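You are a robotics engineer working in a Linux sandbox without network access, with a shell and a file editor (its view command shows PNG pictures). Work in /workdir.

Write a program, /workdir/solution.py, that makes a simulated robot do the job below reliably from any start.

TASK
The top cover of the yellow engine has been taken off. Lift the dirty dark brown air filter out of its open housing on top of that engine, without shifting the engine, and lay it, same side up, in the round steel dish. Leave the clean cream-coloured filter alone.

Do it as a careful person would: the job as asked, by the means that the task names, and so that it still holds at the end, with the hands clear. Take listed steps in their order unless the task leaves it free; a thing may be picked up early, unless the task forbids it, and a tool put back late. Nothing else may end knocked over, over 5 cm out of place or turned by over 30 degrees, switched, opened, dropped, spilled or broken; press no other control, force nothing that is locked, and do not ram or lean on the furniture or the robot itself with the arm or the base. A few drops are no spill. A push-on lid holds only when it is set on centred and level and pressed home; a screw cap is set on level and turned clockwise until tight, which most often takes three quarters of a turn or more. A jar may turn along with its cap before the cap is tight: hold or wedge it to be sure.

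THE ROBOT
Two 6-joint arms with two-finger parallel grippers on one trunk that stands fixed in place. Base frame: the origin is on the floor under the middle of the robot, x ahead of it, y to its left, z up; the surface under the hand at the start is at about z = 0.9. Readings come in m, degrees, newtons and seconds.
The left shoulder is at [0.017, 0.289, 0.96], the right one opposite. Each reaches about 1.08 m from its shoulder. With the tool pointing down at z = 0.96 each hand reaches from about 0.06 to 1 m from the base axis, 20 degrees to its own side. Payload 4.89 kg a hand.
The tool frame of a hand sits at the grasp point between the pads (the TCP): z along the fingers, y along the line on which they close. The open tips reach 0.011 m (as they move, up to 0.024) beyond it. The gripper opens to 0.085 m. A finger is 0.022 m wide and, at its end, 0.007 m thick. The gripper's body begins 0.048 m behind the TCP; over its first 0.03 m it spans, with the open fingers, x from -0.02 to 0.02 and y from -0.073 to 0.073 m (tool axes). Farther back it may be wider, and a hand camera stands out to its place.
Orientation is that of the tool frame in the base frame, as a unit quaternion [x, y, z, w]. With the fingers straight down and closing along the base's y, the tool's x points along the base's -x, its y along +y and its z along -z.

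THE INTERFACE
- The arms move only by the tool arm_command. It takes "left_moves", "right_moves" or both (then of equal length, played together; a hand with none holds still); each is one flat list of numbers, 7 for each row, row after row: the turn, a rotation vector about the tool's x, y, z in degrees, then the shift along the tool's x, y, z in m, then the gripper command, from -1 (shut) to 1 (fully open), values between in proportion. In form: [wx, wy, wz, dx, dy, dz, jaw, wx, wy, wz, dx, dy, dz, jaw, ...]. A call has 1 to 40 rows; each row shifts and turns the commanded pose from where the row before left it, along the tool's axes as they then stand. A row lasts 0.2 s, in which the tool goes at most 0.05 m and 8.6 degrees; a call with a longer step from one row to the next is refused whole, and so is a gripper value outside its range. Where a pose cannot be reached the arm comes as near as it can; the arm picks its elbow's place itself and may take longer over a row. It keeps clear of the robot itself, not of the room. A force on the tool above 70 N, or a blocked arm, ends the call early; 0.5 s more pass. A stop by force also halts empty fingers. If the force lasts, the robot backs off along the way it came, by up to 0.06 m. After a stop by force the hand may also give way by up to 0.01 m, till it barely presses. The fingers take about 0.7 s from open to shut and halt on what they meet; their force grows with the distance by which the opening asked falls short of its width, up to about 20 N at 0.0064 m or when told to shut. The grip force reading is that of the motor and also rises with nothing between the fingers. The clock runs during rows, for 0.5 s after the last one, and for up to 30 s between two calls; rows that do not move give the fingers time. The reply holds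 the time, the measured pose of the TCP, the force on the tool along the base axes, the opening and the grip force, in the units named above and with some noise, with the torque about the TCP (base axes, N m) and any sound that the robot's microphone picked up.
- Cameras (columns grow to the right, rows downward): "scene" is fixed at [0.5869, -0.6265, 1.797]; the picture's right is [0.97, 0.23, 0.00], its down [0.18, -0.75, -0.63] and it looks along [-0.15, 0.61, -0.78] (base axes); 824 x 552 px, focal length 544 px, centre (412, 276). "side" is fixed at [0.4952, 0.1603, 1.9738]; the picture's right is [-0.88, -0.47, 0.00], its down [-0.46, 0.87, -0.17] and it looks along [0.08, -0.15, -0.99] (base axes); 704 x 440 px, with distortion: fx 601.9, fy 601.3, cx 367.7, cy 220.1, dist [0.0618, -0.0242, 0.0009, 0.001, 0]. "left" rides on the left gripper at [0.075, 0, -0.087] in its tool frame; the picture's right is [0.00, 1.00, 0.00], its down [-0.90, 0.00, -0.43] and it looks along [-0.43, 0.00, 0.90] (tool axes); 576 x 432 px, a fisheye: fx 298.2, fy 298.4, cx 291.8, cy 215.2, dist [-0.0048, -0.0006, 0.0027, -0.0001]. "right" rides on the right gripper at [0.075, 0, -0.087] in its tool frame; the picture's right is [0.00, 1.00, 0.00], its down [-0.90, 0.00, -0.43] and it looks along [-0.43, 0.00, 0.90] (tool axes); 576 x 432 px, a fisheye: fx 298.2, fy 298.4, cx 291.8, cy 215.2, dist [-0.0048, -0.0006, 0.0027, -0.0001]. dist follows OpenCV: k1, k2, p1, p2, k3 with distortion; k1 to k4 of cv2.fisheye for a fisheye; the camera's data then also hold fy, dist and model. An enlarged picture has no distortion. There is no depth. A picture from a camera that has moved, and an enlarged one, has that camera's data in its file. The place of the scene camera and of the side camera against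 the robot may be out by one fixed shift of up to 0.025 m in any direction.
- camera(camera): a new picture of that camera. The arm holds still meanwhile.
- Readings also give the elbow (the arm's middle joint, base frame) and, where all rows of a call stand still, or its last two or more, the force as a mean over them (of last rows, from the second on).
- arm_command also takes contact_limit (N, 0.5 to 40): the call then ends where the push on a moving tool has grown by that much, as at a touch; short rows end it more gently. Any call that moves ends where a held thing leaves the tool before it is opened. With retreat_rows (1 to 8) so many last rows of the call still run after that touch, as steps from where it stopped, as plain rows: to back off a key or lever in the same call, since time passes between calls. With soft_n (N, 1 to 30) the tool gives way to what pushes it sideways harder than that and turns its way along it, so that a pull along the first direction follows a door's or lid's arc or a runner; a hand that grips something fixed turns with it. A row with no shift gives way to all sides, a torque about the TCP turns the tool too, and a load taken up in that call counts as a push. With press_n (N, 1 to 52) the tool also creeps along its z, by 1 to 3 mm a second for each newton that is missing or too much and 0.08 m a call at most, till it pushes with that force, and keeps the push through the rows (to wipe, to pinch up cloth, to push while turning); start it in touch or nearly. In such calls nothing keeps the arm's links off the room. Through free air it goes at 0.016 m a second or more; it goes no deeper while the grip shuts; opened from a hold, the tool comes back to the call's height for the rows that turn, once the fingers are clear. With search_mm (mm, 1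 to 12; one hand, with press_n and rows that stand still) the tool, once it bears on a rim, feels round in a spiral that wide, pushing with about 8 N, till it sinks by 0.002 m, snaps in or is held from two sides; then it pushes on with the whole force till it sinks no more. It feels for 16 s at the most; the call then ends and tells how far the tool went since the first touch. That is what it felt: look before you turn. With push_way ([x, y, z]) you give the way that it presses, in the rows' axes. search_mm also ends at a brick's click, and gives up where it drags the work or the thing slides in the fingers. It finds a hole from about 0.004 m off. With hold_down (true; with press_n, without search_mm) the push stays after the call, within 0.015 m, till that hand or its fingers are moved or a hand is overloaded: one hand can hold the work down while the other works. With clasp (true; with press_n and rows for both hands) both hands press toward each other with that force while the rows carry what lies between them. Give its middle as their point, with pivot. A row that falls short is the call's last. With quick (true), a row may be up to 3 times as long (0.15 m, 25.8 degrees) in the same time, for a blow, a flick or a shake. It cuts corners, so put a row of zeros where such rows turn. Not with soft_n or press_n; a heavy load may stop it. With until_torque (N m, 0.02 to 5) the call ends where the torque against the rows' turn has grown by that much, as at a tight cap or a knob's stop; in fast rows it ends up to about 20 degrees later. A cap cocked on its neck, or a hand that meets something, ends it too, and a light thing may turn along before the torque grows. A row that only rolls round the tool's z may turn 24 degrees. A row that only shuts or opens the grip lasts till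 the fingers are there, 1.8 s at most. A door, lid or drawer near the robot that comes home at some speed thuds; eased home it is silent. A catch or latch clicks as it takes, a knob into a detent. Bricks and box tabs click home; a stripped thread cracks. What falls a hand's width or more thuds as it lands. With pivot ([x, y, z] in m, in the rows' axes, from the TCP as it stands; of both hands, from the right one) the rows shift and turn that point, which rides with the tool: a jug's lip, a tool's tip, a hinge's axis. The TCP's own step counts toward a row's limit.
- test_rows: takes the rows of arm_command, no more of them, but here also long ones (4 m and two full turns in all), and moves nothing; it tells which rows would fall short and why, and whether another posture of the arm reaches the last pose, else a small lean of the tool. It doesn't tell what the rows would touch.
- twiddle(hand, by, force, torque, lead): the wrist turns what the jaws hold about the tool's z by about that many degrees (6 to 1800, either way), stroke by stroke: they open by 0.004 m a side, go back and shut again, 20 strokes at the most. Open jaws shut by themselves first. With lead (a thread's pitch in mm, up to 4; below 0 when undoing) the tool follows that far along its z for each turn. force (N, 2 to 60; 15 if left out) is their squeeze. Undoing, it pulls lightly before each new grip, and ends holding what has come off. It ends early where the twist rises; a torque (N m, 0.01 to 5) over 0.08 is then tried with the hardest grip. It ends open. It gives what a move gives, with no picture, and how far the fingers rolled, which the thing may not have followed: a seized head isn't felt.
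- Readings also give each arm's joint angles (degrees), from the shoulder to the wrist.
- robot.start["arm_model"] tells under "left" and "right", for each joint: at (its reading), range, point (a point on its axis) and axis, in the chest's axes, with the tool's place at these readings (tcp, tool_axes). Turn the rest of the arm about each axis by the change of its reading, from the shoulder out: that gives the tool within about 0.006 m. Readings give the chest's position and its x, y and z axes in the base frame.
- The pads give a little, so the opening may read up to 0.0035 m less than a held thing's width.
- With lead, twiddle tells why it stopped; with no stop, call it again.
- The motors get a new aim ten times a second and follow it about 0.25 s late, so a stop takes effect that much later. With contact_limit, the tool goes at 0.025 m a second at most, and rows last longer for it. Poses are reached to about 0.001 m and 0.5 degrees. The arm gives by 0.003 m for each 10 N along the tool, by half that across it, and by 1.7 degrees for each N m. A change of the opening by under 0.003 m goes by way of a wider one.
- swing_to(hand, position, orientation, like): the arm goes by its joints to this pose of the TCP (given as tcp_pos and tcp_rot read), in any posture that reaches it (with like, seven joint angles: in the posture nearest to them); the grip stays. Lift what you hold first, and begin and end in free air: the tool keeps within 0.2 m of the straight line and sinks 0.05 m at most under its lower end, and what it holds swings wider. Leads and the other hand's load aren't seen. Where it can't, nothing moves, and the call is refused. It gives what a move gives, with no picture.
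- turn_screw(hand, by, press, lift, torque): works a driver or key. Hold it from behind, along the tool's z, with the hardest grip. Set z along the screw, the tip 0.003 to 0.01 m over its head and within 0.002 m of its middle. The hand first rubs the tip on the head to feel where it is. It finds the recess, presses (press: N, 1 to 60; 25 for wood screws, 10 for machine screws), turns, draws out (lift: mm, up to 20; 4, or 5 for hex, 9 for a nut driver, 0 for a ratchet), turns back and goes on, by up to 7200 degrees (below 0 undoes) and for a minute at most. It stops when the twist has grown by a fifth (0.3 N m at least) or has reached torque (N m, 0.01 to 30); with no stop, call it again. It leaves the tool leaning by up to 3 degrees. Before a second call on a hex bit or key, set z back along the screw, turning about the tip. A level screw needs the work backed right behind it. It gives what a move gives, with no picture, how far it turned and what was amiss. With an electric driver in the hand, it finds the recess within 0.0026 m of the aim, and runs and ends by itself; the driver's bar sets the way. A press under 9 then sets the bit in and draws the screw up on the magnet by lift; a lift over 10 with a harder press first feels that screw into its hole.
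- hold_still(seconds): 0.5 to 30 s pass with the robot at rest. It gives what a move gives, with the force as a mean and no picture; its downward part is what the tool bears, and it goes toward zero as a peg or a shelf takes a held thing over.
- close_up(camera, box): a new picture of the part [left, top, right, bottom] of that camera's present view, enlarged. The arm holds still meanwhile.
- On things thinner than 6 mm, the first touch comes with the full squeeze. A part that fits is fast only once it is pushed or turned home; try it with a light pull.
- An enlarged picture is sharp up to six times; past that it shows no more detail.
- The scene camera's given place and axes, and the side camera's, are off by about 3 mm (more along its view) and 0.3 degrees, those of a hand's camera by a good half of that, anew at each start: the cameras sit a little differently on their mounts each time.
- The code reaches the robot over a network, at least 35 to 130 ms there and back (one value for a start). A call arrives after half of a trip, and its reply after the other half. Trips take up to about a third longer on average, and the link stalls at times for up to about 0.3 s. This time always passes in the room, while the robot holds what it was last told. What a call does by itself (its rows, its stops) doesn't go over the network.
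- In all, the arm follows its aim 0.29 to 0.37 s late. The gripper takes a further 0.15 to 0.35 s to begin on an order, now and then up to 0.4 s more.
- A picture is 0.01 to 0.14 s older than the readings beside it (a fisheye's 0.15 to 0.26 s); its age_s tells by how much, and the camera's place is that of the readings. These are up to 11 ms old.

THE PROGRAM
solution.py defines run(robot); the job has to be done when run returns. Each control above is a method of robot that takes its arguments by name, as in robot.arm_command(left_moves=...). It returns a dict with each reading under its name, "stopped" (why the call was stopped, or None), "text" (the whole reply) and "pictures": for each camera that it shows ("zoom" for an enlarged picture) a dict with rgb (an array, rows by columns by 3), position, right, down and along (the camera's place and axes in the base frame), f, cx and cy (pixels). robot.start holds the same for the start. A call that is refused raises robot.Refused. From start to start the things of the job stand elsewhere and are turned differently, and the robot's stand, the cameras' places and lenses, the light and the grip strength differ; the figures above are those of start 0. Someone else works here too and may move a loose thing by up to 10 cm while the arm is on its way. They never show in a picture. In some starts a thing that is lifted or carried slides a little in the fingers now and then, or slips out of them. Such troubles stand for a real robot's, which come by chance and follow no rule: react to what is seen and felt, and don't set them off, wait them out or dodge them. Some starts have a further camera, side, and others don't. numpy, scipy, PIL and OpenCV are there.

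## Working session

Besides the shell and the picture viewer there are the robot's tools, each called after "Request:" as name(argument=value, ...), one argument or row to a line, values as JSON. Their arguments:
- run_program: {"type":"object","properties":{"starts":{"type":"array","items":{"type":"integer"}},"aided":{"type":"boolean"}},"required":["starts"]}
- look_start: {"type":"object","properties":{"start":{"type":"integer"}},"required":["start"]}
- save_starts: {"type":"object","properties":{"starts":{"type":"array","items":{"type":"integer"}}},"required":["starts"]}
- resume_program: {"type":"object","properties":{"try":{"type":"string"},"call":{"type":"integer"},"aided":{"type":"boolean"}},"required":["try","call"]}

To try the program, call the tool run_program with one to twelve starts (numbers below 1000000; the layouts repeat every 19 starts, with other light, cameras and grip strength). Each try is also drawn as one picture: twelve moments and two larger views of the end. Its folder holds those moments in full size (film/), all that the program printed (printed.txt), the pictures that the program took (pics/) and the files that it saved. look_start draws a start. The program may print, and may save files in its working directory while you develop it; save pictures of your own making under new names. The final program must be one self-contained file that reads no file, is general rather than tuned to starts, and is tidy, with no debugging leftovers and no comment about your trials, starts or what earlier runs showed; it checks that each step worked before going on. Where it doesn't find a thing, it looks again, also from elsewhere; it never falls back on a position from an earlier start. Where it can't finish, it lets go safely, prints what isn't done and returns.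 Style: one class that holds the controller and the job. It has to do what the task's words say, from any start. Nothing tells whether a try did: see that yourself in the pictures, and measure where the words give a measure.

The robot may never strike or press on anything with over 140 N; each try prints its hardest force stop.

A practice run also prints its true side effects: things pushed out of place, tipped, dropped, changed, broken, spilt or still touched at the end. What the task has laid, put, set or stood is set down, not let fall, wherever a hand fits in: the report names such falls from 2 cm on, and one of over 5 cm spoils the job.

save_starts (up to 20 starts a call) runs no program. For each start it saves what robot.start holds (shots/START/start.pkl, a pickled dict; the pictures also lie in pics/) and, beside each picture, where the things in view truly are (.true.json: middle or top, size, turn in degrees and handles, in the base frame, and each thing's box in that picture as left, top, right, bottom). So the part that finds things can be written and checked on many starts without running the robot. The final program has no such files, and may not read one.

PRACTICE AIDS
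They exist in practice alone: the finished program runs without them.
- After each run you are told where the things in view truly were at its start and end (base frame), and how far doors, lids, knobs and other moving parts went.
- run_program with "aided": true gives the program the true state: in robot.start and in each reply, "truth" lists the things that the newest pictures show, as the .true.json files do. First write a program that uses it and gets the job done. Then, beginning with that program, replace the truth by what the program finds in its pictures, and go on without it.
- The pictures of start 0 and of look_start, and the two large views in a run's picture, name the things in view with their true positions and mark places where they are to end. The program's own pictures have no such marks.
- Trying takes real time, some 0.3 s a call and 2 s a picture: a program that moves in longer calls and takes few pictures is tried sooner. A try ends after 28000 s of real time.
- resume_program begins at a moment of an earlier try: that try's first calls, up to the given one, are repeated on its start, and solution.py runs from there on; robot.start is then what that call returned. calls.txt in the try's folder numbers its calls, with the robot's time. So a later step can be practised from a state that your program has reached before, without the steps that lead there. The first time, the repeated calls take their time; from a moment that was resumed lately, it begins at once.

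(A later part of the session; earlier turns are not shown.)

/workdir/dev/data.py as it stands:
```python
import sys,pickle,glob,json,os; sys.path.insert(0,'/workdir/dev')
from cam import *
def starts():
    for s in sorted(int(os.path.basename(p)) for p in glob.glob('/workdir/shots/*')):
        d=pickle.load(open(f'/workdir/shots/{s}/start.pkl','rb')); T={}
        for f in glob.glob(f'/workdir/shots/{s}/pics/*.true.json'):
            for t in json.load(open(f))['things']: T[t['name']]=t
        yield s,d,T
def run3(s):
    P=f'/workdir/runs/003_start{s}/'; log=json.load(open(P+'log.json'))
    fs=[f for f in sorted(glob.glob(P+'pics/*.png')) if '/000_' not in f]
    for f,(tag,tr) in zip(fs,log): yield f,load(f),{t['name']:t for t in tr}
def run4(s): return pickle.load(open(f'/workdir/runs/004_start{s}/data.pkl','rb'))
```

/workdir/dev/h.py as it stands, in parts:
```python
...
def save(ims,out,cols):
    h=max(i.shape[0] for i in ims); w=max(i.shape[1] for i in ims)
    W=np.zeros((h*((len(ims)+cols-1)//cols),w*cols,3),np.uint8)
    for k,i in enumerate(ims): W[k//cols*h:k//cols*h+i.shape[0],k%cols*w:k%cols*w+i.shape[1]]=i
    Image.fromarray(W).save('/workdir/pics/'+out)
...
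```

```bash
cd /workdir; ls; ls -d */ ; ls tries 2>/dev/null | tail -20; cat dev/head.py | head -80; cat dev/drops.py | head -120
```

```text
dev
pics
runs
shots
solution.py
start0
dev/
pics/
runs/
shots/
start0/
import numpy as np, json, pickle
from scipy.spatial.transform import Rotation as Rot
DOWN = Rot.from_quat([0,1,0,0])
def ori(yaw,lean=0): return Rot.from_euler('ZY',[yaw,-lean],degrees=True)*DOWN
def tip(w):
    s=(0.0376-(0.085-w)/2)/0.0572
    return 0.011+0.0572*np.sqrt(1-s*s)-0.0431
class Job:
    def __init__(s, robot):
        s.r=robot; s.st=robot.start; s.jaw={'left':1.0,'right':1.0}; s.truth={}; s.log=[]; s.pics=[]
        s.note(robot.start)
    def note(s,rep,tag=''):
        if 'left_tcp_pos' in rep: s.st=rep
        tr=rep.get('truth') or []
        for t in tr: s.truth[t['name']]=t
        tt={t['name'][:5]:(t['centre'],t.get('yaw'),t.get('tilt')) for t in tr if 'dirty' in t['name'] or 'dish' in t['name']}
        if tag.startswith('cam'): s.pics.append((tag,rep['pictures'],{k:dict(v) for k,v in s.truth.items() if 'filter' in k or 'dish' in k},{k:v for k,v in s.st.items() if k.startswith('left')})); s.log.append((tag,[t for t in tr if 'filter' in t['name'] or 'dish' in t['name']]))
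        elif rep.get('stopped'): print(tag,'|',rep.get('clock'),(rep.get('stopped') or '')[:70],rep.get('left_tcp_pos'),rep.get('left_force'),rep.get('left_gripper_width'),rep.get('left_grasp_force'),[k for k in rep if 'sound' in k or 'hear' in k])
        return rep
    def pose(s,h): return np.array(s.st[h+'_tcp_pos']),Rot.from_quat(s.st[h+'_tcp_rot'])
    def rows(s,h,p1,R1,step=0.04):
        p0,R0=s.pose(h); rv=(R0.inv()*R1).as_rotvec()
        n=int(max(1,np.ceil(np.linalg.norm(p1-p0)/step),np.ceil(np.degrees(np.linalg.norm(rv))/7)))
        out=[]
        for i in range(n):
            Ri=R0*Rot.from_rotvec(rv*i/n)
            out+=list(np.degrees(rv)/n)+list(Ri.inv().apply((p1-p0)/n))+[s.jaw[h]]
        return [float(v) for v in out]
    def go(s,h,p,R=DOWN,step=0.04,**k):
        p=np.array(p,float)
        return s.note(s.r.arm_command(**{h+'_moves':s.rows(h,p,R,step)},**k),f'go {h} {p.round(4)}')
    def grip(s,h,j):
        s.jaw[h]=j
        return s.note(s.r.arm_command(**{h+'_moves':[0,0,0,0,0,0,j]}),f'grip {j}')
    def cam(s,c): return s.note(s.r.camera(camera=c),'cam '+c)
    def F(s): t=s.truth['dirty air filter']; return np.array(t['centre']),(t['yaw']+180)%180-90
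import numpy as np, json, pickle
from scipy.spatial.transform import Rotation as Rot
DOWN = Rot.from_quat([0,1,0,0])
def ori(yaw,lean=0): return Rot.from_euler('ZY',[yaw,-lean],degrees=True)*DOWN
def tip(w):
    s=(0.0376-(0.085-w)/2)/0.0572
    return 0.011+0.0572*np.sqrt(1-s*s)-0.0431
class Job:
    def __init__(s, robot):
        s.r=robot; s.st=robot.start; s.jaw={'left':1.0,'right':1.0}; s.truth={}; s.log=[]; s.pics=[]
        s.note(robot.start)
    def note(s,rep,tag=''):
        if 'left_tcp_pos' in rep: s.st=rep
        tr=rep.get('truth') or []
        for t in tr: s.truth[t['name']]=t
        tt={t['name'][:5]:(t['centre'],t.get('yaw'),t.get('tilt')) for t in tr if 'dirty' in t['name'] or 'dish' in t['name']}
        if tag.startswith('cam'): s.pics.append((tag,rep['pictures'],{k:dict(v) for k,v in s.truth.items() if 'filter' in k or 'dish' in k},{k:v for k,v in s.st.items() if k.startswith('left')})); s.log.append((tag,[t for t in tr if 'filter' in t['name'] or 'dish' in t['name']]))
        elif rep.get('stopped'): print(tag,'|',rep.get('clock'),(rep.get('stopped') or '')[:70],rep.get('left_tcp_pos'),rep.get('left_force'),rep.get('left_gripper_width'),rep.get('left_grasp_force'),[k for k in rep if 'sound' in k or 'hear' in k])
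        return rep
    def pose(s,h): return np.array(s.st[h+'_tcp_pos']),Rot.from_quat(s.st[h+'_tcp_rot'])
    def rows(s,h,p1,R1,step=0.04):
        p0,R0=s.pose(h); rv=(R0.inv()*R1).as_rotvec()
        n=int(max(1,np.ceil(np.linalg.norm(p1-p0)/step),np.ceil(np.degrees(np.linalg.norm(rv))/7)))
        out=[]
        for i in range(n):
            Ri=R0*Rot.from_rotvec(rv*i/n)
            out+=list(np.degrees(rv)/n)+list(Ri.inv().apply((p1-p0)/n))+[s.jaw[h]]
        return [float(v) for v in out]
    def go(s,h,p,R=DOWN,step=0.04,**k):
        p=np.array(p,float)
        return s.note(s.r.arm_command(**{h+'_moves':s.rows(h,p,R,step)},**k),f'go {h} {p.round(4)}')
    def grip(s,h,j):
        s.jaw[h]=j
        return s.note(s.r.arm_command(**{h+'_moves':[0,0,0,0,0,0,j]}),f'grip {j}')
    def cam(s,c): return s.note(s.r.camera(camera=c),'cam '+c)
    def F(s): t=s.truth['dirty air filter']; return np.array(t['centre']),(t['yaw']+180)%180-90

    def zoom(s,P,half=0.075):
        c=s.cam('left')['pictures']['left']
        q=np.array([c['right'],c['down'],c['along']])@(P-c['position']); r=np.hypot(q[0],q[1])+1e-9; t=np.arctan2(r,q[2])
        u,v=c['cx']+c['f']*t*q[0]/r,c['cy']+c['f']*t*q[1]/r; h=c['f']*half/np.linalg.norm(q)
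        s.note(s.r.close_up(camera='left',box=[int(max(0,u-h)),int(max(0,v-h)),int(min(575,u+h)),int(min(431,v+h))]),'cam zoom')
    def park(s):
        p,R=s.pose('right'); B=np.array([0.06,-0.42,0]); v=p-B; a=np.degrees(np.arctan2(v[1],v[0])); n=14; d=(-45-a)/n
        Z=Rot.from_euler('z',d,degrees=True)
        row=list(R.inv().apply([0,0,d]))+list(R.inv().apply(Z.apply(v)-v))+[1.0]
        s.note(s.r.arm_command(right_moves=[float(x) for x in row]*n),'park')
    def run(s):
        s.pics.append(('start',s.r.start['pictures'],{k:dict(v) for k,v in s.truth.items() if 'filter' in k or 'dish' in k},{}))
        try: s.job()
        finally: pickle.dump(s.pics,open('data.pkl','wb'))
    def job(s):
        f0,y=s.F(); L=8 if f0[0]>0.78 else 0
        d=np.array(s.truth['steel parts dish']['centre'])
        case={(0.431,-0.029):0,(0.506,-0.005):1,(0.329,-0.101):2,(0.454,-0.187):3,(0.47,-0.206):4,(0.509,-0.168):5,(0.454,-0.248):6,(0.386,-0.188):7,(0.438,-0.114):8,(0.433,-0.09):9,(0.493,-0.33):10,(0.33,0.003):11}[(d[0],d[1])]
        s.park()
        s.go('left',f0+[-0.07,0,0.11],ori(0,L)); s.zoom(f0)
        for k in range(4):
            f,y=s.F()
            s.go('left',f+[0,0,0.045],ori(y,L)); s.cam('left')
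            if np.linalg.norm(s.F()[0]-f)<0.002: break
            print('MOVED',(s.F()[0]-f0).round(3),s.F()[1])
        s.go('left',f+[0,0,0.045],ori(y,L)); z=1.096
        rep=s.go('left',[f[0],f[1],z],ori(y,L),step=0.01,contact_limit=4)
        if rep['stopped']:
            p,_=s.pose('left'); s.go('left',p+[0,0,0.001],ori(y,L))
            sg=-np.sign(f[1]-f0[1]); f=p+[0,sg*0.014,0.001]
            s.go('left',f,ori(y,L),step=0.01,contact_limit=4)
            s.go('left',[f[0],f[1],z],ori(y,L),step=0.01,contact_limit=4)
        s.grip('left',-1)
        s.go('left',[f[0]-0.005,f[1],1.135],ori(y,L),step=0.015)
        u=(d-f)[:2]; u/=np.linalg.norm(u)
        v=d[:2]-[0.06,0.42]; yaw=np.degrees(np.arctan2(v[1],v[0])+np.arcsin(0.134/np.linalg.norm(v)))
        if case<7:
            dx=[0.03,0.045,0.055,0.062,0.07,0.078,0.088][case]
            s.go('left',[*(f[:2]+u*(f[0]-f0[0]+dx)/abs(u[0])),1.135],ori(-8,L))
        else:
            s.go('left',[*(f[:2]+u*0.2),1.135],ori(yaw/2,L))
            off,z=[(0.085,1.03),(0.073,1.03),(0.06,1.03),(0.045,1.0),(0.02,1.1)][case-7]
            s.go('left',[*(d[:2]-u*off),z],ori(yaw,L))
        s.grip('left',1); s.cam('left'); s.cam('scene')
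        f,y=s.F(); print('case',case,'lands',(f-[f0[0],f0[1],0]).round(3),(f-d).round(3),s.truth['dirty air filter'])
        v=f[:2]-[0.06,0.42]; far=np.linalg.norm(v); yaw=np.degrees(np.arctan2(v[1],v[0])+np.arcsin(0.134/far)); L=max(0,(far-0.74)*220)
        Z=Rot.from_euler('z',yaw,degrees=True); p,_=s.pose('left'); s.go('left',[p[0],p[1],1.15],ori(yaw,L))
        for o,dy in (([0,0,0],0),([-0.09,0.07,0],-25),([-0.09,-0.09,0],35)):
            s.go('left',np.array([f[0],f[1],1.15])+Z.apply(o),ori(yaw+dy,L)); s.zoom(f)
        s.cam('scene')
        if case==11:
            s.go('left',[0.45,0.05,1.2],ori(0,0)); s.go('right',[0.45,-0.45,1.28],ori(40,0)); s.go('right',[0.45,-0.3,1.33],ori(90,65)); s.cam('right')
            s.go('left',[0.45,0.05,1.2],ori(-90,0)); s.cam('right'); s.grip('left',0.5); s.cam('right')
def run(robot): Job(robot).run()
```

```bash
cd /workdir; ls runs; ls runs/*006* ; d=$(ls -d runs/*006*/*12* 2>/dev/null | head -1); echo $d; ls $d $d/pics; cat $d/printed.txt; cut -c1-170 $d/calls.txt; cat dev/h.py dev/t11.py
```

```text
002_start0
003_start0
003_start1
003_start2
003_start3
003_start4
003_start5
003_start6
003_start7
004_start10
004_start11
004_start12
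004_start13
004_start14
004_start15
004_start16
004_start17
004_start18
004_start22
004_start8
004_start9
005_start13
006_start0
006_start12
006_start6
runs/006_start0:
calls.txt
film
film.png
pics
printed.txt
solution.py

runs/006_start12:
calls.txt
film
film.png
pics
printed.txt
solution.py

runs/006_start6:
calls.txt
film
film.png
pics
printed.txt
solution.py

import sys,time,types; sys.path.insert(0,'/workdir/dev')
from data import *
from job import FilterJob as J, Rot
def mk(d): return J(types.SimpleNamespace(start=d))
def save(ims,out,cols):
    h=max(i.shape[0] for i in ims); w=max(i.shape[1] for i in ims)
    W=np.zeros((h*((len(ims)+cols-1)//cols),w*cols,3),np.uint8)
    for k,i in enumerate(ims): W[k//cols*h:k//cols*h+i.shape[0],k%cols*w:k%cols*w+i.shape[1]]=i
    Image.fromarray(W).save('/workdir/pics/'+out)
def state_for(j,pic,width,hand='left'):
    "fake readings for a stored hand-camera picture"
    A=np.array([pic['right'],pic['down'],pic['along']]); T=np.array([[0,1,0],[-.9027,0,-.4304],[-.4304,0,.9027]])
    R=Rot.from_matrix(A.T@T); p=pic['position']-R.apply([.075,0,-.087])
    j.state=dict(j.state); j.state.update({hand+'_tcp_pos':p,hand+'_tcp_rot':R.as_quat(),hand+'_gripper_width':width,'right_tcp_pos':[0.2,-0.7,1.28],'right_joint angles':[-45,-12,0,80,68,90,21]})
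from h import *
from t8 import draw,S
np.set_printoptions(precision=3,suppress=True,linewidth=200)
def setup(s):
    d,T=S[s]; j=mk(d)
    for c,p in d['pictures'].items():
        P=j.develop(p,c); j.carve(P,0.003 if c in('left','right') else 0.018)
        if c=='left': j.wood=P['wood']
    f=np.array(T['dirty air filter']['centre']); j.housing=(np.array([f[0],f[1]+.008,.9]),Rot.from_euler('z',np.pi/2)); j.dish=np.array([*T['steel parts dish']['centre'][:2],.9]); j.survey()
    return j,d,T
if __name__=='__main__':
  ims=[]
  for s in (8,9,11,12,13,14,15,16,17,18):
    j,d,T=setup(s); L=run4(s); zi=[i for i,e in enumerate(L) if 'zoom' in e[0]][-3:]
    F=L[zi[-1]][2]['dirty air filter']; c=np.array(F['centre']); Ps=[]; o=[]
    Ws=[]
    for i in zi:
        state_for(j,L[i-1][1]['left'],.085); Ps.append(j.develop(L[i][1]['zoom'],'left')); W=j.develop(L[i-1][1]['left'],'left'); j.wood=W['wood']; Ws.append(W)
    for w in (Ws[:1],Ws[1:2],Ws):
        j.dbg=[]; q=j.dark_patches(w); o.append([(*((a-c)[:2]*1000).round().astype(int).tolist(),float(b)) for a,b in zip(q,j.dbg)])
    print(s,F['tilt'],*o,sep=' | '); pose=j.fit_any(Ps,q[0]) if s in (14,18) else None
    if pose: ims+=[draw(j,P,pose) for P in Ps]
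  save(ims,'m4.png',9)ls: cannot access '/pics': No such file or directory
cat: /printed.txt: No such file or directory
cut: /calls.txt: No such file or directory
```

```bash
cd /workdir; for s in 12 6; do d=runs/006_start$s; ls $d/pics | tr '\n' ' '; echo; cat $d/printed.txt; cut -c1-130 $d/calls.txt; done; cat dev/data.py
```

```text
000_left.json 000_left.png 000_right.json 000_right.png 000_scene.json 000_scene.png 000_side.json 000_side.png 004_left.json 004_left.png 007_left.json 007_left.png 008_scene.json 008_scene.png 009_zoom.json 009_zoom.png 011_zoom.json 011_zoom.png 018_left.json 018_left.png 020_left.json 020_left.png 026_left.json 026_left.png 027_scene.json 027_scene.png 028_zoom.json 028_zoom.png 
   dish 0.74 [ 0.3273 -0.1018  0.9   ] 
   housing 1.12 [0.7066 0.1988 0.9   ] [90.  0.  0.]
   flat 0.80 pl 0.46 dk -1.02 [0.7078 0.1903 1.081 ] [91.  0.  0.]
   plan left w 0.064 open 0.085 n 1 [0.7078 0.1903 1.0963] [ 0. -0. 20.] -> [ 0.327 -0.102  0.939] [  0.  -0. -87.] dish
   flat 0.77 pl 0.48 dk -1.12 [0.7084 0.1906 1.081 ] [90.  0.  0.]
   dish again 0.92 [ 0.3309 -0.1007  0.9   ] 
   stop 32.1 stopped in row 9 (left hand):  [0.327, -0.1014, 0.9529] [0.3, -0.7, -0.9] 0.064
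   dish again 0.69 [ 0.3311 -0.1005  0.9   ] 
   dish again 0.69 [ 0.3291 -0.1004  0.9   ] 
   flat 0.59 pl 0.32 dk -0.75 [ 0.3305 -0.0979  0.924 ] [121.   0.   0.]
Done: the dirty filter lies in the dish, pleats up.
1 7.5 s arm_command
2 10.7 s arm_command
3 10.8 s camera
4 13.4 s arm_command
5 13.5 s camera
6 13.9 s camera
7 14.2 s close_up
8 16.2 s arm_command
9 16.3 s close_up
10 19.5 s arm_command
11 21.7 s arm_command
12 23.8 s arm_command
13 29.1 s arm_command
14 29.2 s camera
15 32.1 s arm_command
16 32.2 s camera
17 34.0 s arm_command
18 35.5 s arm_command
19 41.5 s arm_command
20 41.6 s camera
21 41.9 s camera
22 42.5 s close_up
23 43.7 s arm_command
000_left.json 000_left.png 000_right.json 000_right.png 000_scene.json 000_scene.png 000_side.json 000_side.png 004_left.json 004_left.png 007_left.json 007_left.png 008_scene.json 008_scene.png 009_zoom.json 009_zoom.png 011_zoom.json 011_zoom.png 018_left.json 018_left.png 024_left.json 024_left.png 025_scene.json 025_scene.png 026_zoom.json 026_zoom.png 
   dish 0.80 [ 0.5812 -0.0142  0.9   ] 
   housing 1.06 [0.8058 0.1959 0.9   ] [90.  0.  0.]
   flat 0.79 pl 0.57 dk -1.56 [0.8065 0.1884 1.081 ] [89.  0.  0.]
   plan left w 0.064 open 0.085 n 1 [0.8065 0.1884 1.0963] [ 0. -0. 17.] -> [ 0.581 -0.014  0.939] [ 0. -0. 10.] dish
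   flat 0.74 pl 0.49 dk -1.36 [0.8068 0.1881 1.081 ] [90.  0.  0.]
   dish again 0.84 [ 0.5805 -0.0098  0.9   ] 
   stop 31.1 stopped in row 13 (left hand): [0.5837, -0.015, 0.9396] [-0.6, -0.2, 1.9] 0.0639
   dish again 0.87 [ 0.5856 -0.0121  0.9   ] 
   flat 0.72 pl 0.36 dk -1.53 [ 0.5825 -0.0132  0.924 ] [61.  0.  0.]
Done: the dirty filter lies in the dish, pleats up.
1 7.6 s arm_command
2 11.2 s arm_command
3 11.3 s camera
4 14.1 s arm_command
5 14.2 s camera
6 14.6 s camera
7 14.9 s close_up
8 17.1 s arm_command
9 17.2 s close_up
10 20.3 s arm_command
11 22.2 s arm_command
12 24.3 s arm_command
13 27.3 s arm_command
14 27.4 s camera
15 31.1 s arm_command
16 32.4 s arm_command
17 33.9 s arm_command
18 35.3 s arm_command
19 35.4 s camera
20 35.8 s camera
21 36.4 s close_up
22 38.0 s arm_command
import sys,pickle,glob,json,os; sys.path.insert(0,'/workdir/dev')
from cam import *
def starts():
    for s in sorted(int(os.path.basename(p)) for p in glob.glob('/workdir/shots/*')):
        d=pickle.load(open(f'/workdir/shots/{s}/start.pkl','rb')); T={}
        for f in glob.glob(f'/workdir/shots/{s}/pics/*.true.json'):
            for t in json.load(open(f))['things']: T[t['name']]=t
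        yield s,d,T
def run3(s):
    P=f'/workdir/runs/003_start{s}/'; log=json.load(open(P+'log.json'))
    fs=[f for f in sorted(glob.glob(P+'pics/*.png')) if '/000_' not in f]
    for f,(tag,tr) in zip(fs,log): yield f,load(f),{t['name']:t for t in tr}
def run4(s): return pickle.load(open(f'/workdir/runs/004_start{s}/data.pkl','rb'))
```

```bash
cd /workdir; cp solution.py dev/solution_draft1.py; cat > solution.py <<'EOF'
def run(robot):
    s = robot.start
    print(s['text'][:600])
    for k in range(3):
        r = robot.arm_command(left_moves=[0,0,0,0,0,0.005,-1]*5, contact_limit=4)
        print(r['stopped'], r['left_tcp_pos'], r['left_force'], r['left_torque'], r['left_gripper_width'], r['left_joint angles'])
EOF
```

```text
(no output)
```

Request:
resume_program(
  try="006_start12",
  call=15,
)

```text
start 12: the program ran to its end; ended at 34 s after 3 calls; force stops 0; side effects: none; picture: runs/007_start12/film.png
truly, at the start (base frame, m): dirty air filter middle [0.707, 0.19, 1.081], turned -90.0 degrees; steel parts dish middle [0.329, -0.101, 0.921], turned 152.0 degrees; spray button middle [0.501, 0.267, 1.102], slid to -0.0 (shut 0.0, open 0.003); small washer middle [0.662, 0.381, 1.09], turned -90.0 degrees; steel shim plate middle [0.661, 0.379, 1.087], turned -90.0 degrees; penetrating oil spray middle [0.501, 0.267, 0.998], turned -28.0 degrees; small washer middle [0.665, 0.402, 1.09], turned -90.0 degrees; yellow two-stroke engine middle [0.708, 0.236, 0.999], turned -90.0 degrees; timber block middle [0.719, 0.34, 0.954], turned -90.0 degrees; nylon door glide middle [0.58, -0.135, 0.916], turned -90.0 degrees; engine side cover middle [0.634, 0.511, 0.919], turned -15.0 degrees; brass slug middle [0.519, 0.543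, 0.914], turned -106.0 degrees; flywheel middle [0.781, 0.17, 0.98], turned to -0.0 degrees (shut 0.0, open 360.0); large flat screwdriver middle [0.647, -0.203, 0.914], turned -86.0 degrees
truly, at the end (base frame, m): dirty air filter middle [0.534, 0.06, 0.91], turned -156.0 degrees; steel parts dish middle [0.329, -0.101, 0.921], turned 152.0 degrees; nylon door glide middle [0.58, -0.135, 0.916], turned -90.0 degrees; large flat screwdriver middle [0.647, -0.203, 0.914], turned -86.0 degrees; penetrating oil spray middle [0.501, 0.267, 0.998], turned -28.0 degrees; spray button middle [0.501, 0.267, 1.102], slid to -0.0 (shut 0.0, open 0.003); clean air filter middle [0.76, -0.12, 0.91], turned -85.0 degrees; yellow two-stroke engine middle [0.708, 0.236, 0.999], turned -90.0 degrees; flywheel middle [0.781, 0.17, 0.98], turned to 0.0 degrees (shut 0.0, open 360.0); air filter cover middle [0.37, -0.55, 0.927], turned -90.0 degrees; bent rail middle [0.563, -0.38, 0.91], turned to 18.0 degrees (shut -30.0, open 28.0); pinched door track middle [0.565, -0.38, 0.908], turned -90.0 degrees; bent rail middle [0.544, -0.76, 0.91], turned to -16.0 degrees (shut -30.0, open 28.0); spread door track middle [0.55, -0.76, 0.908], turned -90.0 degrees; timber block middle [0.719, 0.34, 0.954], turned -90.0 degrees; fuel mix bottle middle [0.89, -0.09, 0.995], turned -90.0 degrees
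truly, parts that move: spray button slides from 0 (shut) to 3 (open) mm: -0 at the start, -0 to -0 on the way, -0 at the end; flywheel turns from 0 (shut) to 360 (open) degrees: -0 at the start, -0 to -0 on the way, 0 at the end; bent rail turns from -30 (shut) to 28 (open) degrees: -16 at the start, -16 to -16 on the way, -16 at the end; bent rail turns from -30 (shut) to 28 (open) degrees: -16 at the start, -16 to -16 on the way, -16 at the end; bent rail turns from -30 (shut) to 28 (open) degrees: 18 at the start, 18 to 18 on the way, 18 at the end
clock: 31.1
left_tcp_pos: [0.4598, 0.0027, 0.9268]
left_tcp_rot: [0.742, 0.67, 0.004, -0.002]
left_force: [1.5, 0.5, 0.6]
left_torque: [0.01, -0.02, 0.02]
left_gripper_width: 0.0002
left_grasp_force: 23.5
left_joint angles: [33.0, 17.0, 0.0, 103.2, 120.2, 90.5, -62.8]
left_elbow: [0.1613, 0.3462, 1.3657]
right_tcp_pos: [0.3887, -0.7205, 1.2779]
right_tcp_rot: [0.36, 0.933, -0.001, -0.001]
right_force: [0.1, -0.2, -0.4]
right_torque: [0.03, 0.01, -0.02]
right_gripper_width: 0.0854
right_grasp_force: 0.0
right_joint angles: [-59.8, -5.7, 0.0, 75.3, 69.5, 90.1, -17.7]
right_elbow: [0.045, -0.3789
stopped in row 3 (left hand): the force on the tool changed by as much as was asked; the commanded pose now lies on the row's line, as far along as the tool got [0.4595, 0.0029, 0.9238] [0.2, 0.2, 0.7] [-0.01, 0.03, -0.01] 0.0002 [33.0, 17.2, 0.0, 103.5, 120.5, 90.4, -62.8]
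stopped in row 2 (left hand): the force on the tool changed by as much as was asked; the commanded pose now lies on the row's line, as far along as the tool got [0.4594, 0.0029, 0.9239] [-0.1, -0.4, -0.3] [0.01, 0.02, 0.0] 0.0002 [33.0, 17.2, 0.0, 103.5, 120.5, 90.4, -62.8]
stopped in row 2 (left hand): the force on the tool changed by as much as was asked; the commanded pose now lies on the row's line, as far along as the tool got [0.4595, 0.0029, 0.9238] [-0.9, -0.4, 0.9] [-0.01, 0.01, 0.04] 0.0002 [33.0, 17.2, 0.0, 103.5, 120.5, 90.4, -62.8]
```

```bash
cd /workdir; cp dev/solution_draft1.py solution.py; sed -n 1,200p runs/002_start0/solution.py | tail -40; cut -c1-200 runs/002_start0/printed.txt | head -40; for s in 0 1 2 3 4 5 6 7; do grep -h "grip -1\|left the" runs/003_start$s/printed.txt | cut -c1-220; done; cat runs/007_start12/calls.txt | tail -8
```

```text
        n=int(max(1,np.ceil(np.linalg.norm(p1-p0)/step),np.ceil(np.degrees(np.linalg.norm(rv))/7)))
        out=[]
        for i in range(n):
            Ri=R0*Rot.from_rotvec(rv*i/n)
            out+=list(np.degrees(rv)/n)+list(Ri.inv().apply((p1-p0)/n))+[s.jaw[h]]
        return [float(v) for v in out]
    def go(s,h,p,R=DOWN,step=0.04,**k):
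        p=np.array(p,float)
        rep=s.note(s.r.arm_command(**{h+'_moves':s.rows(h,p,R,step)},**k),f'go {h} {p.round(4)}')
        print('   err',(s.pose(h)[0]-p).round(4),np.degrees((s.pose(h)[1].inv()*R).as_rotvec()).round(2))
        return rep
    def grip(s,h,j):
        s.jaw[h]=j
        return s.note(s.r.arm_command(**{h+'_moves':[0,0,0,0,0,0,j]}),f'grip {j}')
    def cam(s,c):
        rep=s.note(s.r.camera(camera=c),'cam '+c); return rep
    def run(s):
        f=np.array(s.truth['dirty air filter']['centre'])
        print(s.r.test_rows(left_moves=s.rows('left',f+[0,0,0.15],DOWN)))
        print(s.go('right',[0.3,-0.68,1.28],Rot.from_euler('z',-40,degrees=True)*DOWN)['text'])
        s.go('left',f+[-0.14,0,0.15]); print(s.cam('left')['text'])
        s.go('left',f+[-0.04,0,0.09]); s.cam('left')
        z=s.r.close_up(camera='left',box=[188,130,388,280]); print({k:v for k,v in z['pictures']['zoom'].items() if k!='rgb'})
        f=np.array(s.truth['dirty air filter']['centre'])
        s.go('left',f+[0,0,0.05]); s.cam('left')
        f=np.array(s.truth['dirty air filter']['centre'])
        s.go('left',f+[0,0,0.010],contact_limit=4); s.cam('left')
        print(s.grip('left',-1)['text']); s.cam('left')
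        s.go('left',f+[0,0,0.06],step=0.015); s.cam('left'); s.cam('scene')
        print(s.note(s.r.hold_still(seconds=1))['text'])
        d=np.array(s.truth['steel parts dish']['centre'])
        s.go('left',[0.55,-0.05,1.15]); s.cam('left')
        s.go('left',[d[0],d[1],1.05]); s.cam('left'); s.cam('scene'); s.cam('right')
        d=np.array(s.truth['steel parts dish']['centre'])
        s.go('left',[d[0],d[1],0.98]); s.cam('left')
        s.go('left',[d[0],d[1],0.94]); s.cam('left')
        print(s.go('left',[d[0],d[1],0.91],contact_limit=2)['text']); s.cam('left')
        s.grip('left',0.9); s.cam('left')
        s.go('left',[d[0],d[1],1.05]); s.cam('left'); s.cam('scene')
def run(robot): Job(robot).run()
 | 0.0 None [0.4501, 0.1495, 1.2462] [-0.2, 0.1, -1.0] 0.085 0.1 ['scene', 'right', 'left', 'side'] [('dirty ', [0.707, 0.19, 1.081], -90.0, 0), ('steel ', [0.448, -0.296, 0.921], 82.0, 0)]
{'stopped': None, 'text': 'every row is in reach', 'every row is in reach': '', 'truth': [{'name': 'dirty air filter', 'centre': [0.707, 0.19, 1.081], 'size': [0.07, 0.048, 0.02], 'yaw': -90.0, 'tilt'
go right [ 0.3  -0.68  1.28] | 3.7 None [0.4501, 0.1496, 1.2463] [0.9, -0.3, -0.7] 0.085 0.1 [] [('dirty ', [0.707, 0.19, 1.081], -90.0, 0), ('steel ', [0.448, -0.296, 0.921], 82.0, 0), ('air fi', [0.
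   err [-0.002  -0.001   0.0003] [-0.08 -0.22  0.01]
clock: 3.7
left_tcp_pos: [0.4501, 0.1496, 1.2463]
left_tcp_rot: [0.0, 1.0, 0.0, 0.0]
left_force: [0.9, -0.3, -0.7]
left_torque: [0.01, 0.04, 0.03]
left_gripper_width: 0.085
left_grasp_force: 0.1
left_joint angles: [18.3, -3.1, 0.0, 77.7, 74.7, 90.0, 18.3]
left_elbow: [0.0355, 0.4188, 1.3835]
right_tcp_pos: [0.298, -0.681, 1.2803]
right_tcp_rot: [0.342, 0.94, 0.0, -0.002]
right_force: [-0.2, -0.1, -0.1]
right_torque: [0.04, 0.02, 0.03]
right_gripper_width: 0.0852
right_grasp_force: 0.1
right_joint angles: [-69.8, -17.9, 0.0, 84.1, 66.1, 90.2, -29.8]
right_elbow: [0.0207, -0.2948, 1.3626]
right joints allow a turn about the tool's z of: [200.0, -140.0]
chest position: [-0.0001, 0.0001, 0.96]
chest axes: [[1.0, -0.0001, 0.0], [0.0001, 1.0, -0.0001], [0.0, 0.0001, 1.0]]
go left [0.567 0.19  1.231] | 5.3 None [0.5674, 0.1885, 1.2318] [0.4, 0.3, 0.1] 0.085 0.0 [] [('dirty ', [0.707, 0.19, 1.081], -90.0, 0), ('steel ', [0.448, -0.296, 0.921], 82.0, 0), ('air fi', [0.37,
   err [ 0.0004 -0.0015  0.0008] [-0.11 -0.11  0.  ]
cam left | None None None None None None ['left'] [('dirty ', [0.707, 0.19, 1.081], -90.0, 0), ('steel ', [0.448, -0.296, 0.921], 82.0, 0), ('air fi', [0.37, -0.55, 0.927], -90.0, 0)]
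taken
go left [0.667 0.19  1.171] | 6.7 None [0.6677, 0.1908, 1.1722] [0.2, -0.6, 0.0] 0.085 0.0 [] [('dirty ', [0.707, 0.19, 1.081], -90.0, 0), ('steel ', [0.448, -0.296, 0.921], 82.0, 0), ('air fi', [0.37
   err [0.0007 0.0008 0.0012] [ 0.   -0.11  0.  ]
cam left | None None None None None None ['left'] [('dirty ', [0.707, 0.19, 1.081], -90.0, 0), ('steel ', [0.448, -0.296, 0.921], 82.0, 0), ('air fi', [0.37, -0.55, 0.927], -90.0, 0), ('clean ', [0.76
{'position': array([0.593 , 0.1907, 1.2598]), 'right': array([ 4.e-04,  1.e+00, -2.e-04]), 'down': array([ 9.029e-01, -3.000e-04,  4.300e-01]), 'along': array([ 4.300e-01, -4.000e-04, -9.029e-01]), 'f
go left [0.707 0.19  1.131] | 8.1 None [0.7065, 0.1909, 1.1298] [0.0, 0.7, 0.8] 0.085 0.0 [] [('dirty ', [0.696, 0.256, 1.081], -105.0, 0), ('steel ', [0.448, -0.296, 0.921], 82.0, 0), ('clean ', [0.7
   err [-0.0005  0.0009 -0.0012] [0.11 0.34 0.  ]
cam left | None None None None None None ['left'] [('dirty ', [0.696, 0.256, 1.081], -105.0, 0), ('steel ', [0.448, -0.296, 0.921], 82.0, 0), ('clean ', [0.76, -0.12, 0.91], -85.0, 0), ('air fi', [0.3
go left [0.696 0.256 1.091] | 11.5 stopped in row 2 (left hand): the force on the tool changed by as much as was asked; the commanded pose now lies on the row's line, as far along as the tool got [0.6
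   err [ 0.0024 -0.0178  0.0103] [ 0.23 -0.11  0.  ]
cam left | None None None None None None ['left'] [('dirty ', [0.696, 0.26, 1.081], -104.0, 0), ('steel ', [0.448, -0.296, 0.921], 82.0, 0), ('air fi', [0.37, -0.55, 0.927], -90.0, 0)]
grip -1 | 13.6 None [0.6987, 0.2369, 1.11] [0.8, -5.0, 20.5] 0.0557 19.3 [] [('dirty ', [0.696, 0.245, 1.082], -104.0, 1), ('steel ', [0.448, -0.296, 0.921], 82.0, 0), ('air fi', [0.37, -0.55, 0.927],
clock: 13.6
grip -1 | 11.6  [0.7057, 0.1911, 1.0941] [0.0, -0.5, 7.0] 0.0642 20.0 []
grip -1 | 18.3  [0.7182, 0.2485, 1.094] [-0.2, 0.0, 4.5] 0.0639 20.4 []
go left [ 0.378 -0.064  1.02 ] | 24.0 stopped in row 7 (left hand): the held thing left the tool; the comman [0.4586, 0.0119, 1.0727] [0.1, -1.2, 0.1] 0.0 15.7 ['heard']
stopped in row 7 (left hand): the held thing left the tool; the commanded pose is now the measured one
grip -1 | 13.4  [0.7562, 0.1906, 1.0941] [-0.6, -0.2, 4.5] 0.064 39.4 []
grip -1 | 12.6  [0.7057, 0.1893, 1.0944] [-0.3, 0.0, 2.7] 0.0641 26.2 []
grip -1 | 13.2  [0.7577, 0.1901, 1.0941] [-0.5, 2.4, 4.8] 0.0641 41.3 []
grip -1 | 18.6  [0.7628, 0.2403, 1.0938] [-0.5, 0.2, 4.0] 0.064 34.0 []
grip -1 | 14.8  [0.8087, 0.1886, 1.0929] [0.4, -1.5, 1.1] 0.0694 21.5 []
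grip -1 | 13.5  [0.8052, 0.2407, 1.0951] [-0.4, -0.6, 4.6] 0.0638 35.3 []
11 21.5 s arm_command
12 23.7 s arm_command
13 27.4 s arm_command
14 27.5 s camera
15 31.1 s arm_command
16 32.2 s arm_command
17 33.3 s arm_command
18 34.4 s arm_command
```

```bash
cd /workdir; python3 dev/mont.py pics/m5.png runs/006_start12/pics/018_left.png runs/006_start6/pics/018_left.png runs/006_start0/pics/0*_left.png 2>&1; cat dev/mont.py; ls runs/006_start0/pics/*.png runs/006_start12/film
```

```text
import sys,glob
from PIL import Image, ImageDraw
def mont(files,out,cols=3,w=576,h=432):
    rows=(len(files)+cols-1)//cols
    W=Image.new('RGB',(w*cols,h*rows))
    for i,f in enumerate(files):
        im=Image.open(f).convert('RGB'); im.thumbnail((w,h)); ImageDraw.Draw(im).text((3,3),f[-32:],fill=(255,255,0))
        W.paste(im,((i%cols)*w,(i//cols)*h))
    W.save(out)
if __name__=='__main__': mont(sys.argv[2:],sys.argv[1])
runs/006_start0/pics/000_left.png
runs/006_start0/pics/000_right.png
runs/006_start0/pics/000_scene.png
runs/006_start0/pics/000_side.png
runs/006_start0/pics/004_left.png
runs/006_start0/pics/007_left.png
runs/006_start0/pics/008_scene.png
runs/006_start0/pics/009_zoom.png
runs/006_start0/pics/011_zoom.png
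runs/006_start0/pics/014_left.png
runs/006_start0/pics/016_scene.png
runs/006_start0/pics/018_left.png
runs/006_start0/pics/019_zoom.png
runs/006_start0/pics/021_zoom.png
runs/006_start0/pics/028_left.png
runs/006_start0/pics/034_left.png
runs/006_start0/pics/035_scene.png
runs/006_start0/pics/036_zoom.png

runs/006_start12/film:
00_0s.png
01_8s.png
02_13s.png
03_13s.png
04_14s.png
05_20s.png
06_29s.png
07_36s.png
08_42s.png
09_42s.png
10_42s.png
11_44s.png
```

```bash
cd /workdir; python3 - <<'EOF'
from PIL import Image
fs=['runs/006_start12/pics/018_left.png','runs/006_start12/pics/020_left.png','runs/006_start6/pics/018_left.png','runs/006_start0/pics/028_left.png']
W=Image.new('RGB',(1200,800))
for i,f in enumerate(fs):
    W.paste(Image.open(f).convert('RGB').crop((172,190,412,350)).resize((600,400),Image.LANCZOS),((i%2)*600,(i//2)*400))
W.save('pics/m5.png')
EOF
```

```text
(no output)
```

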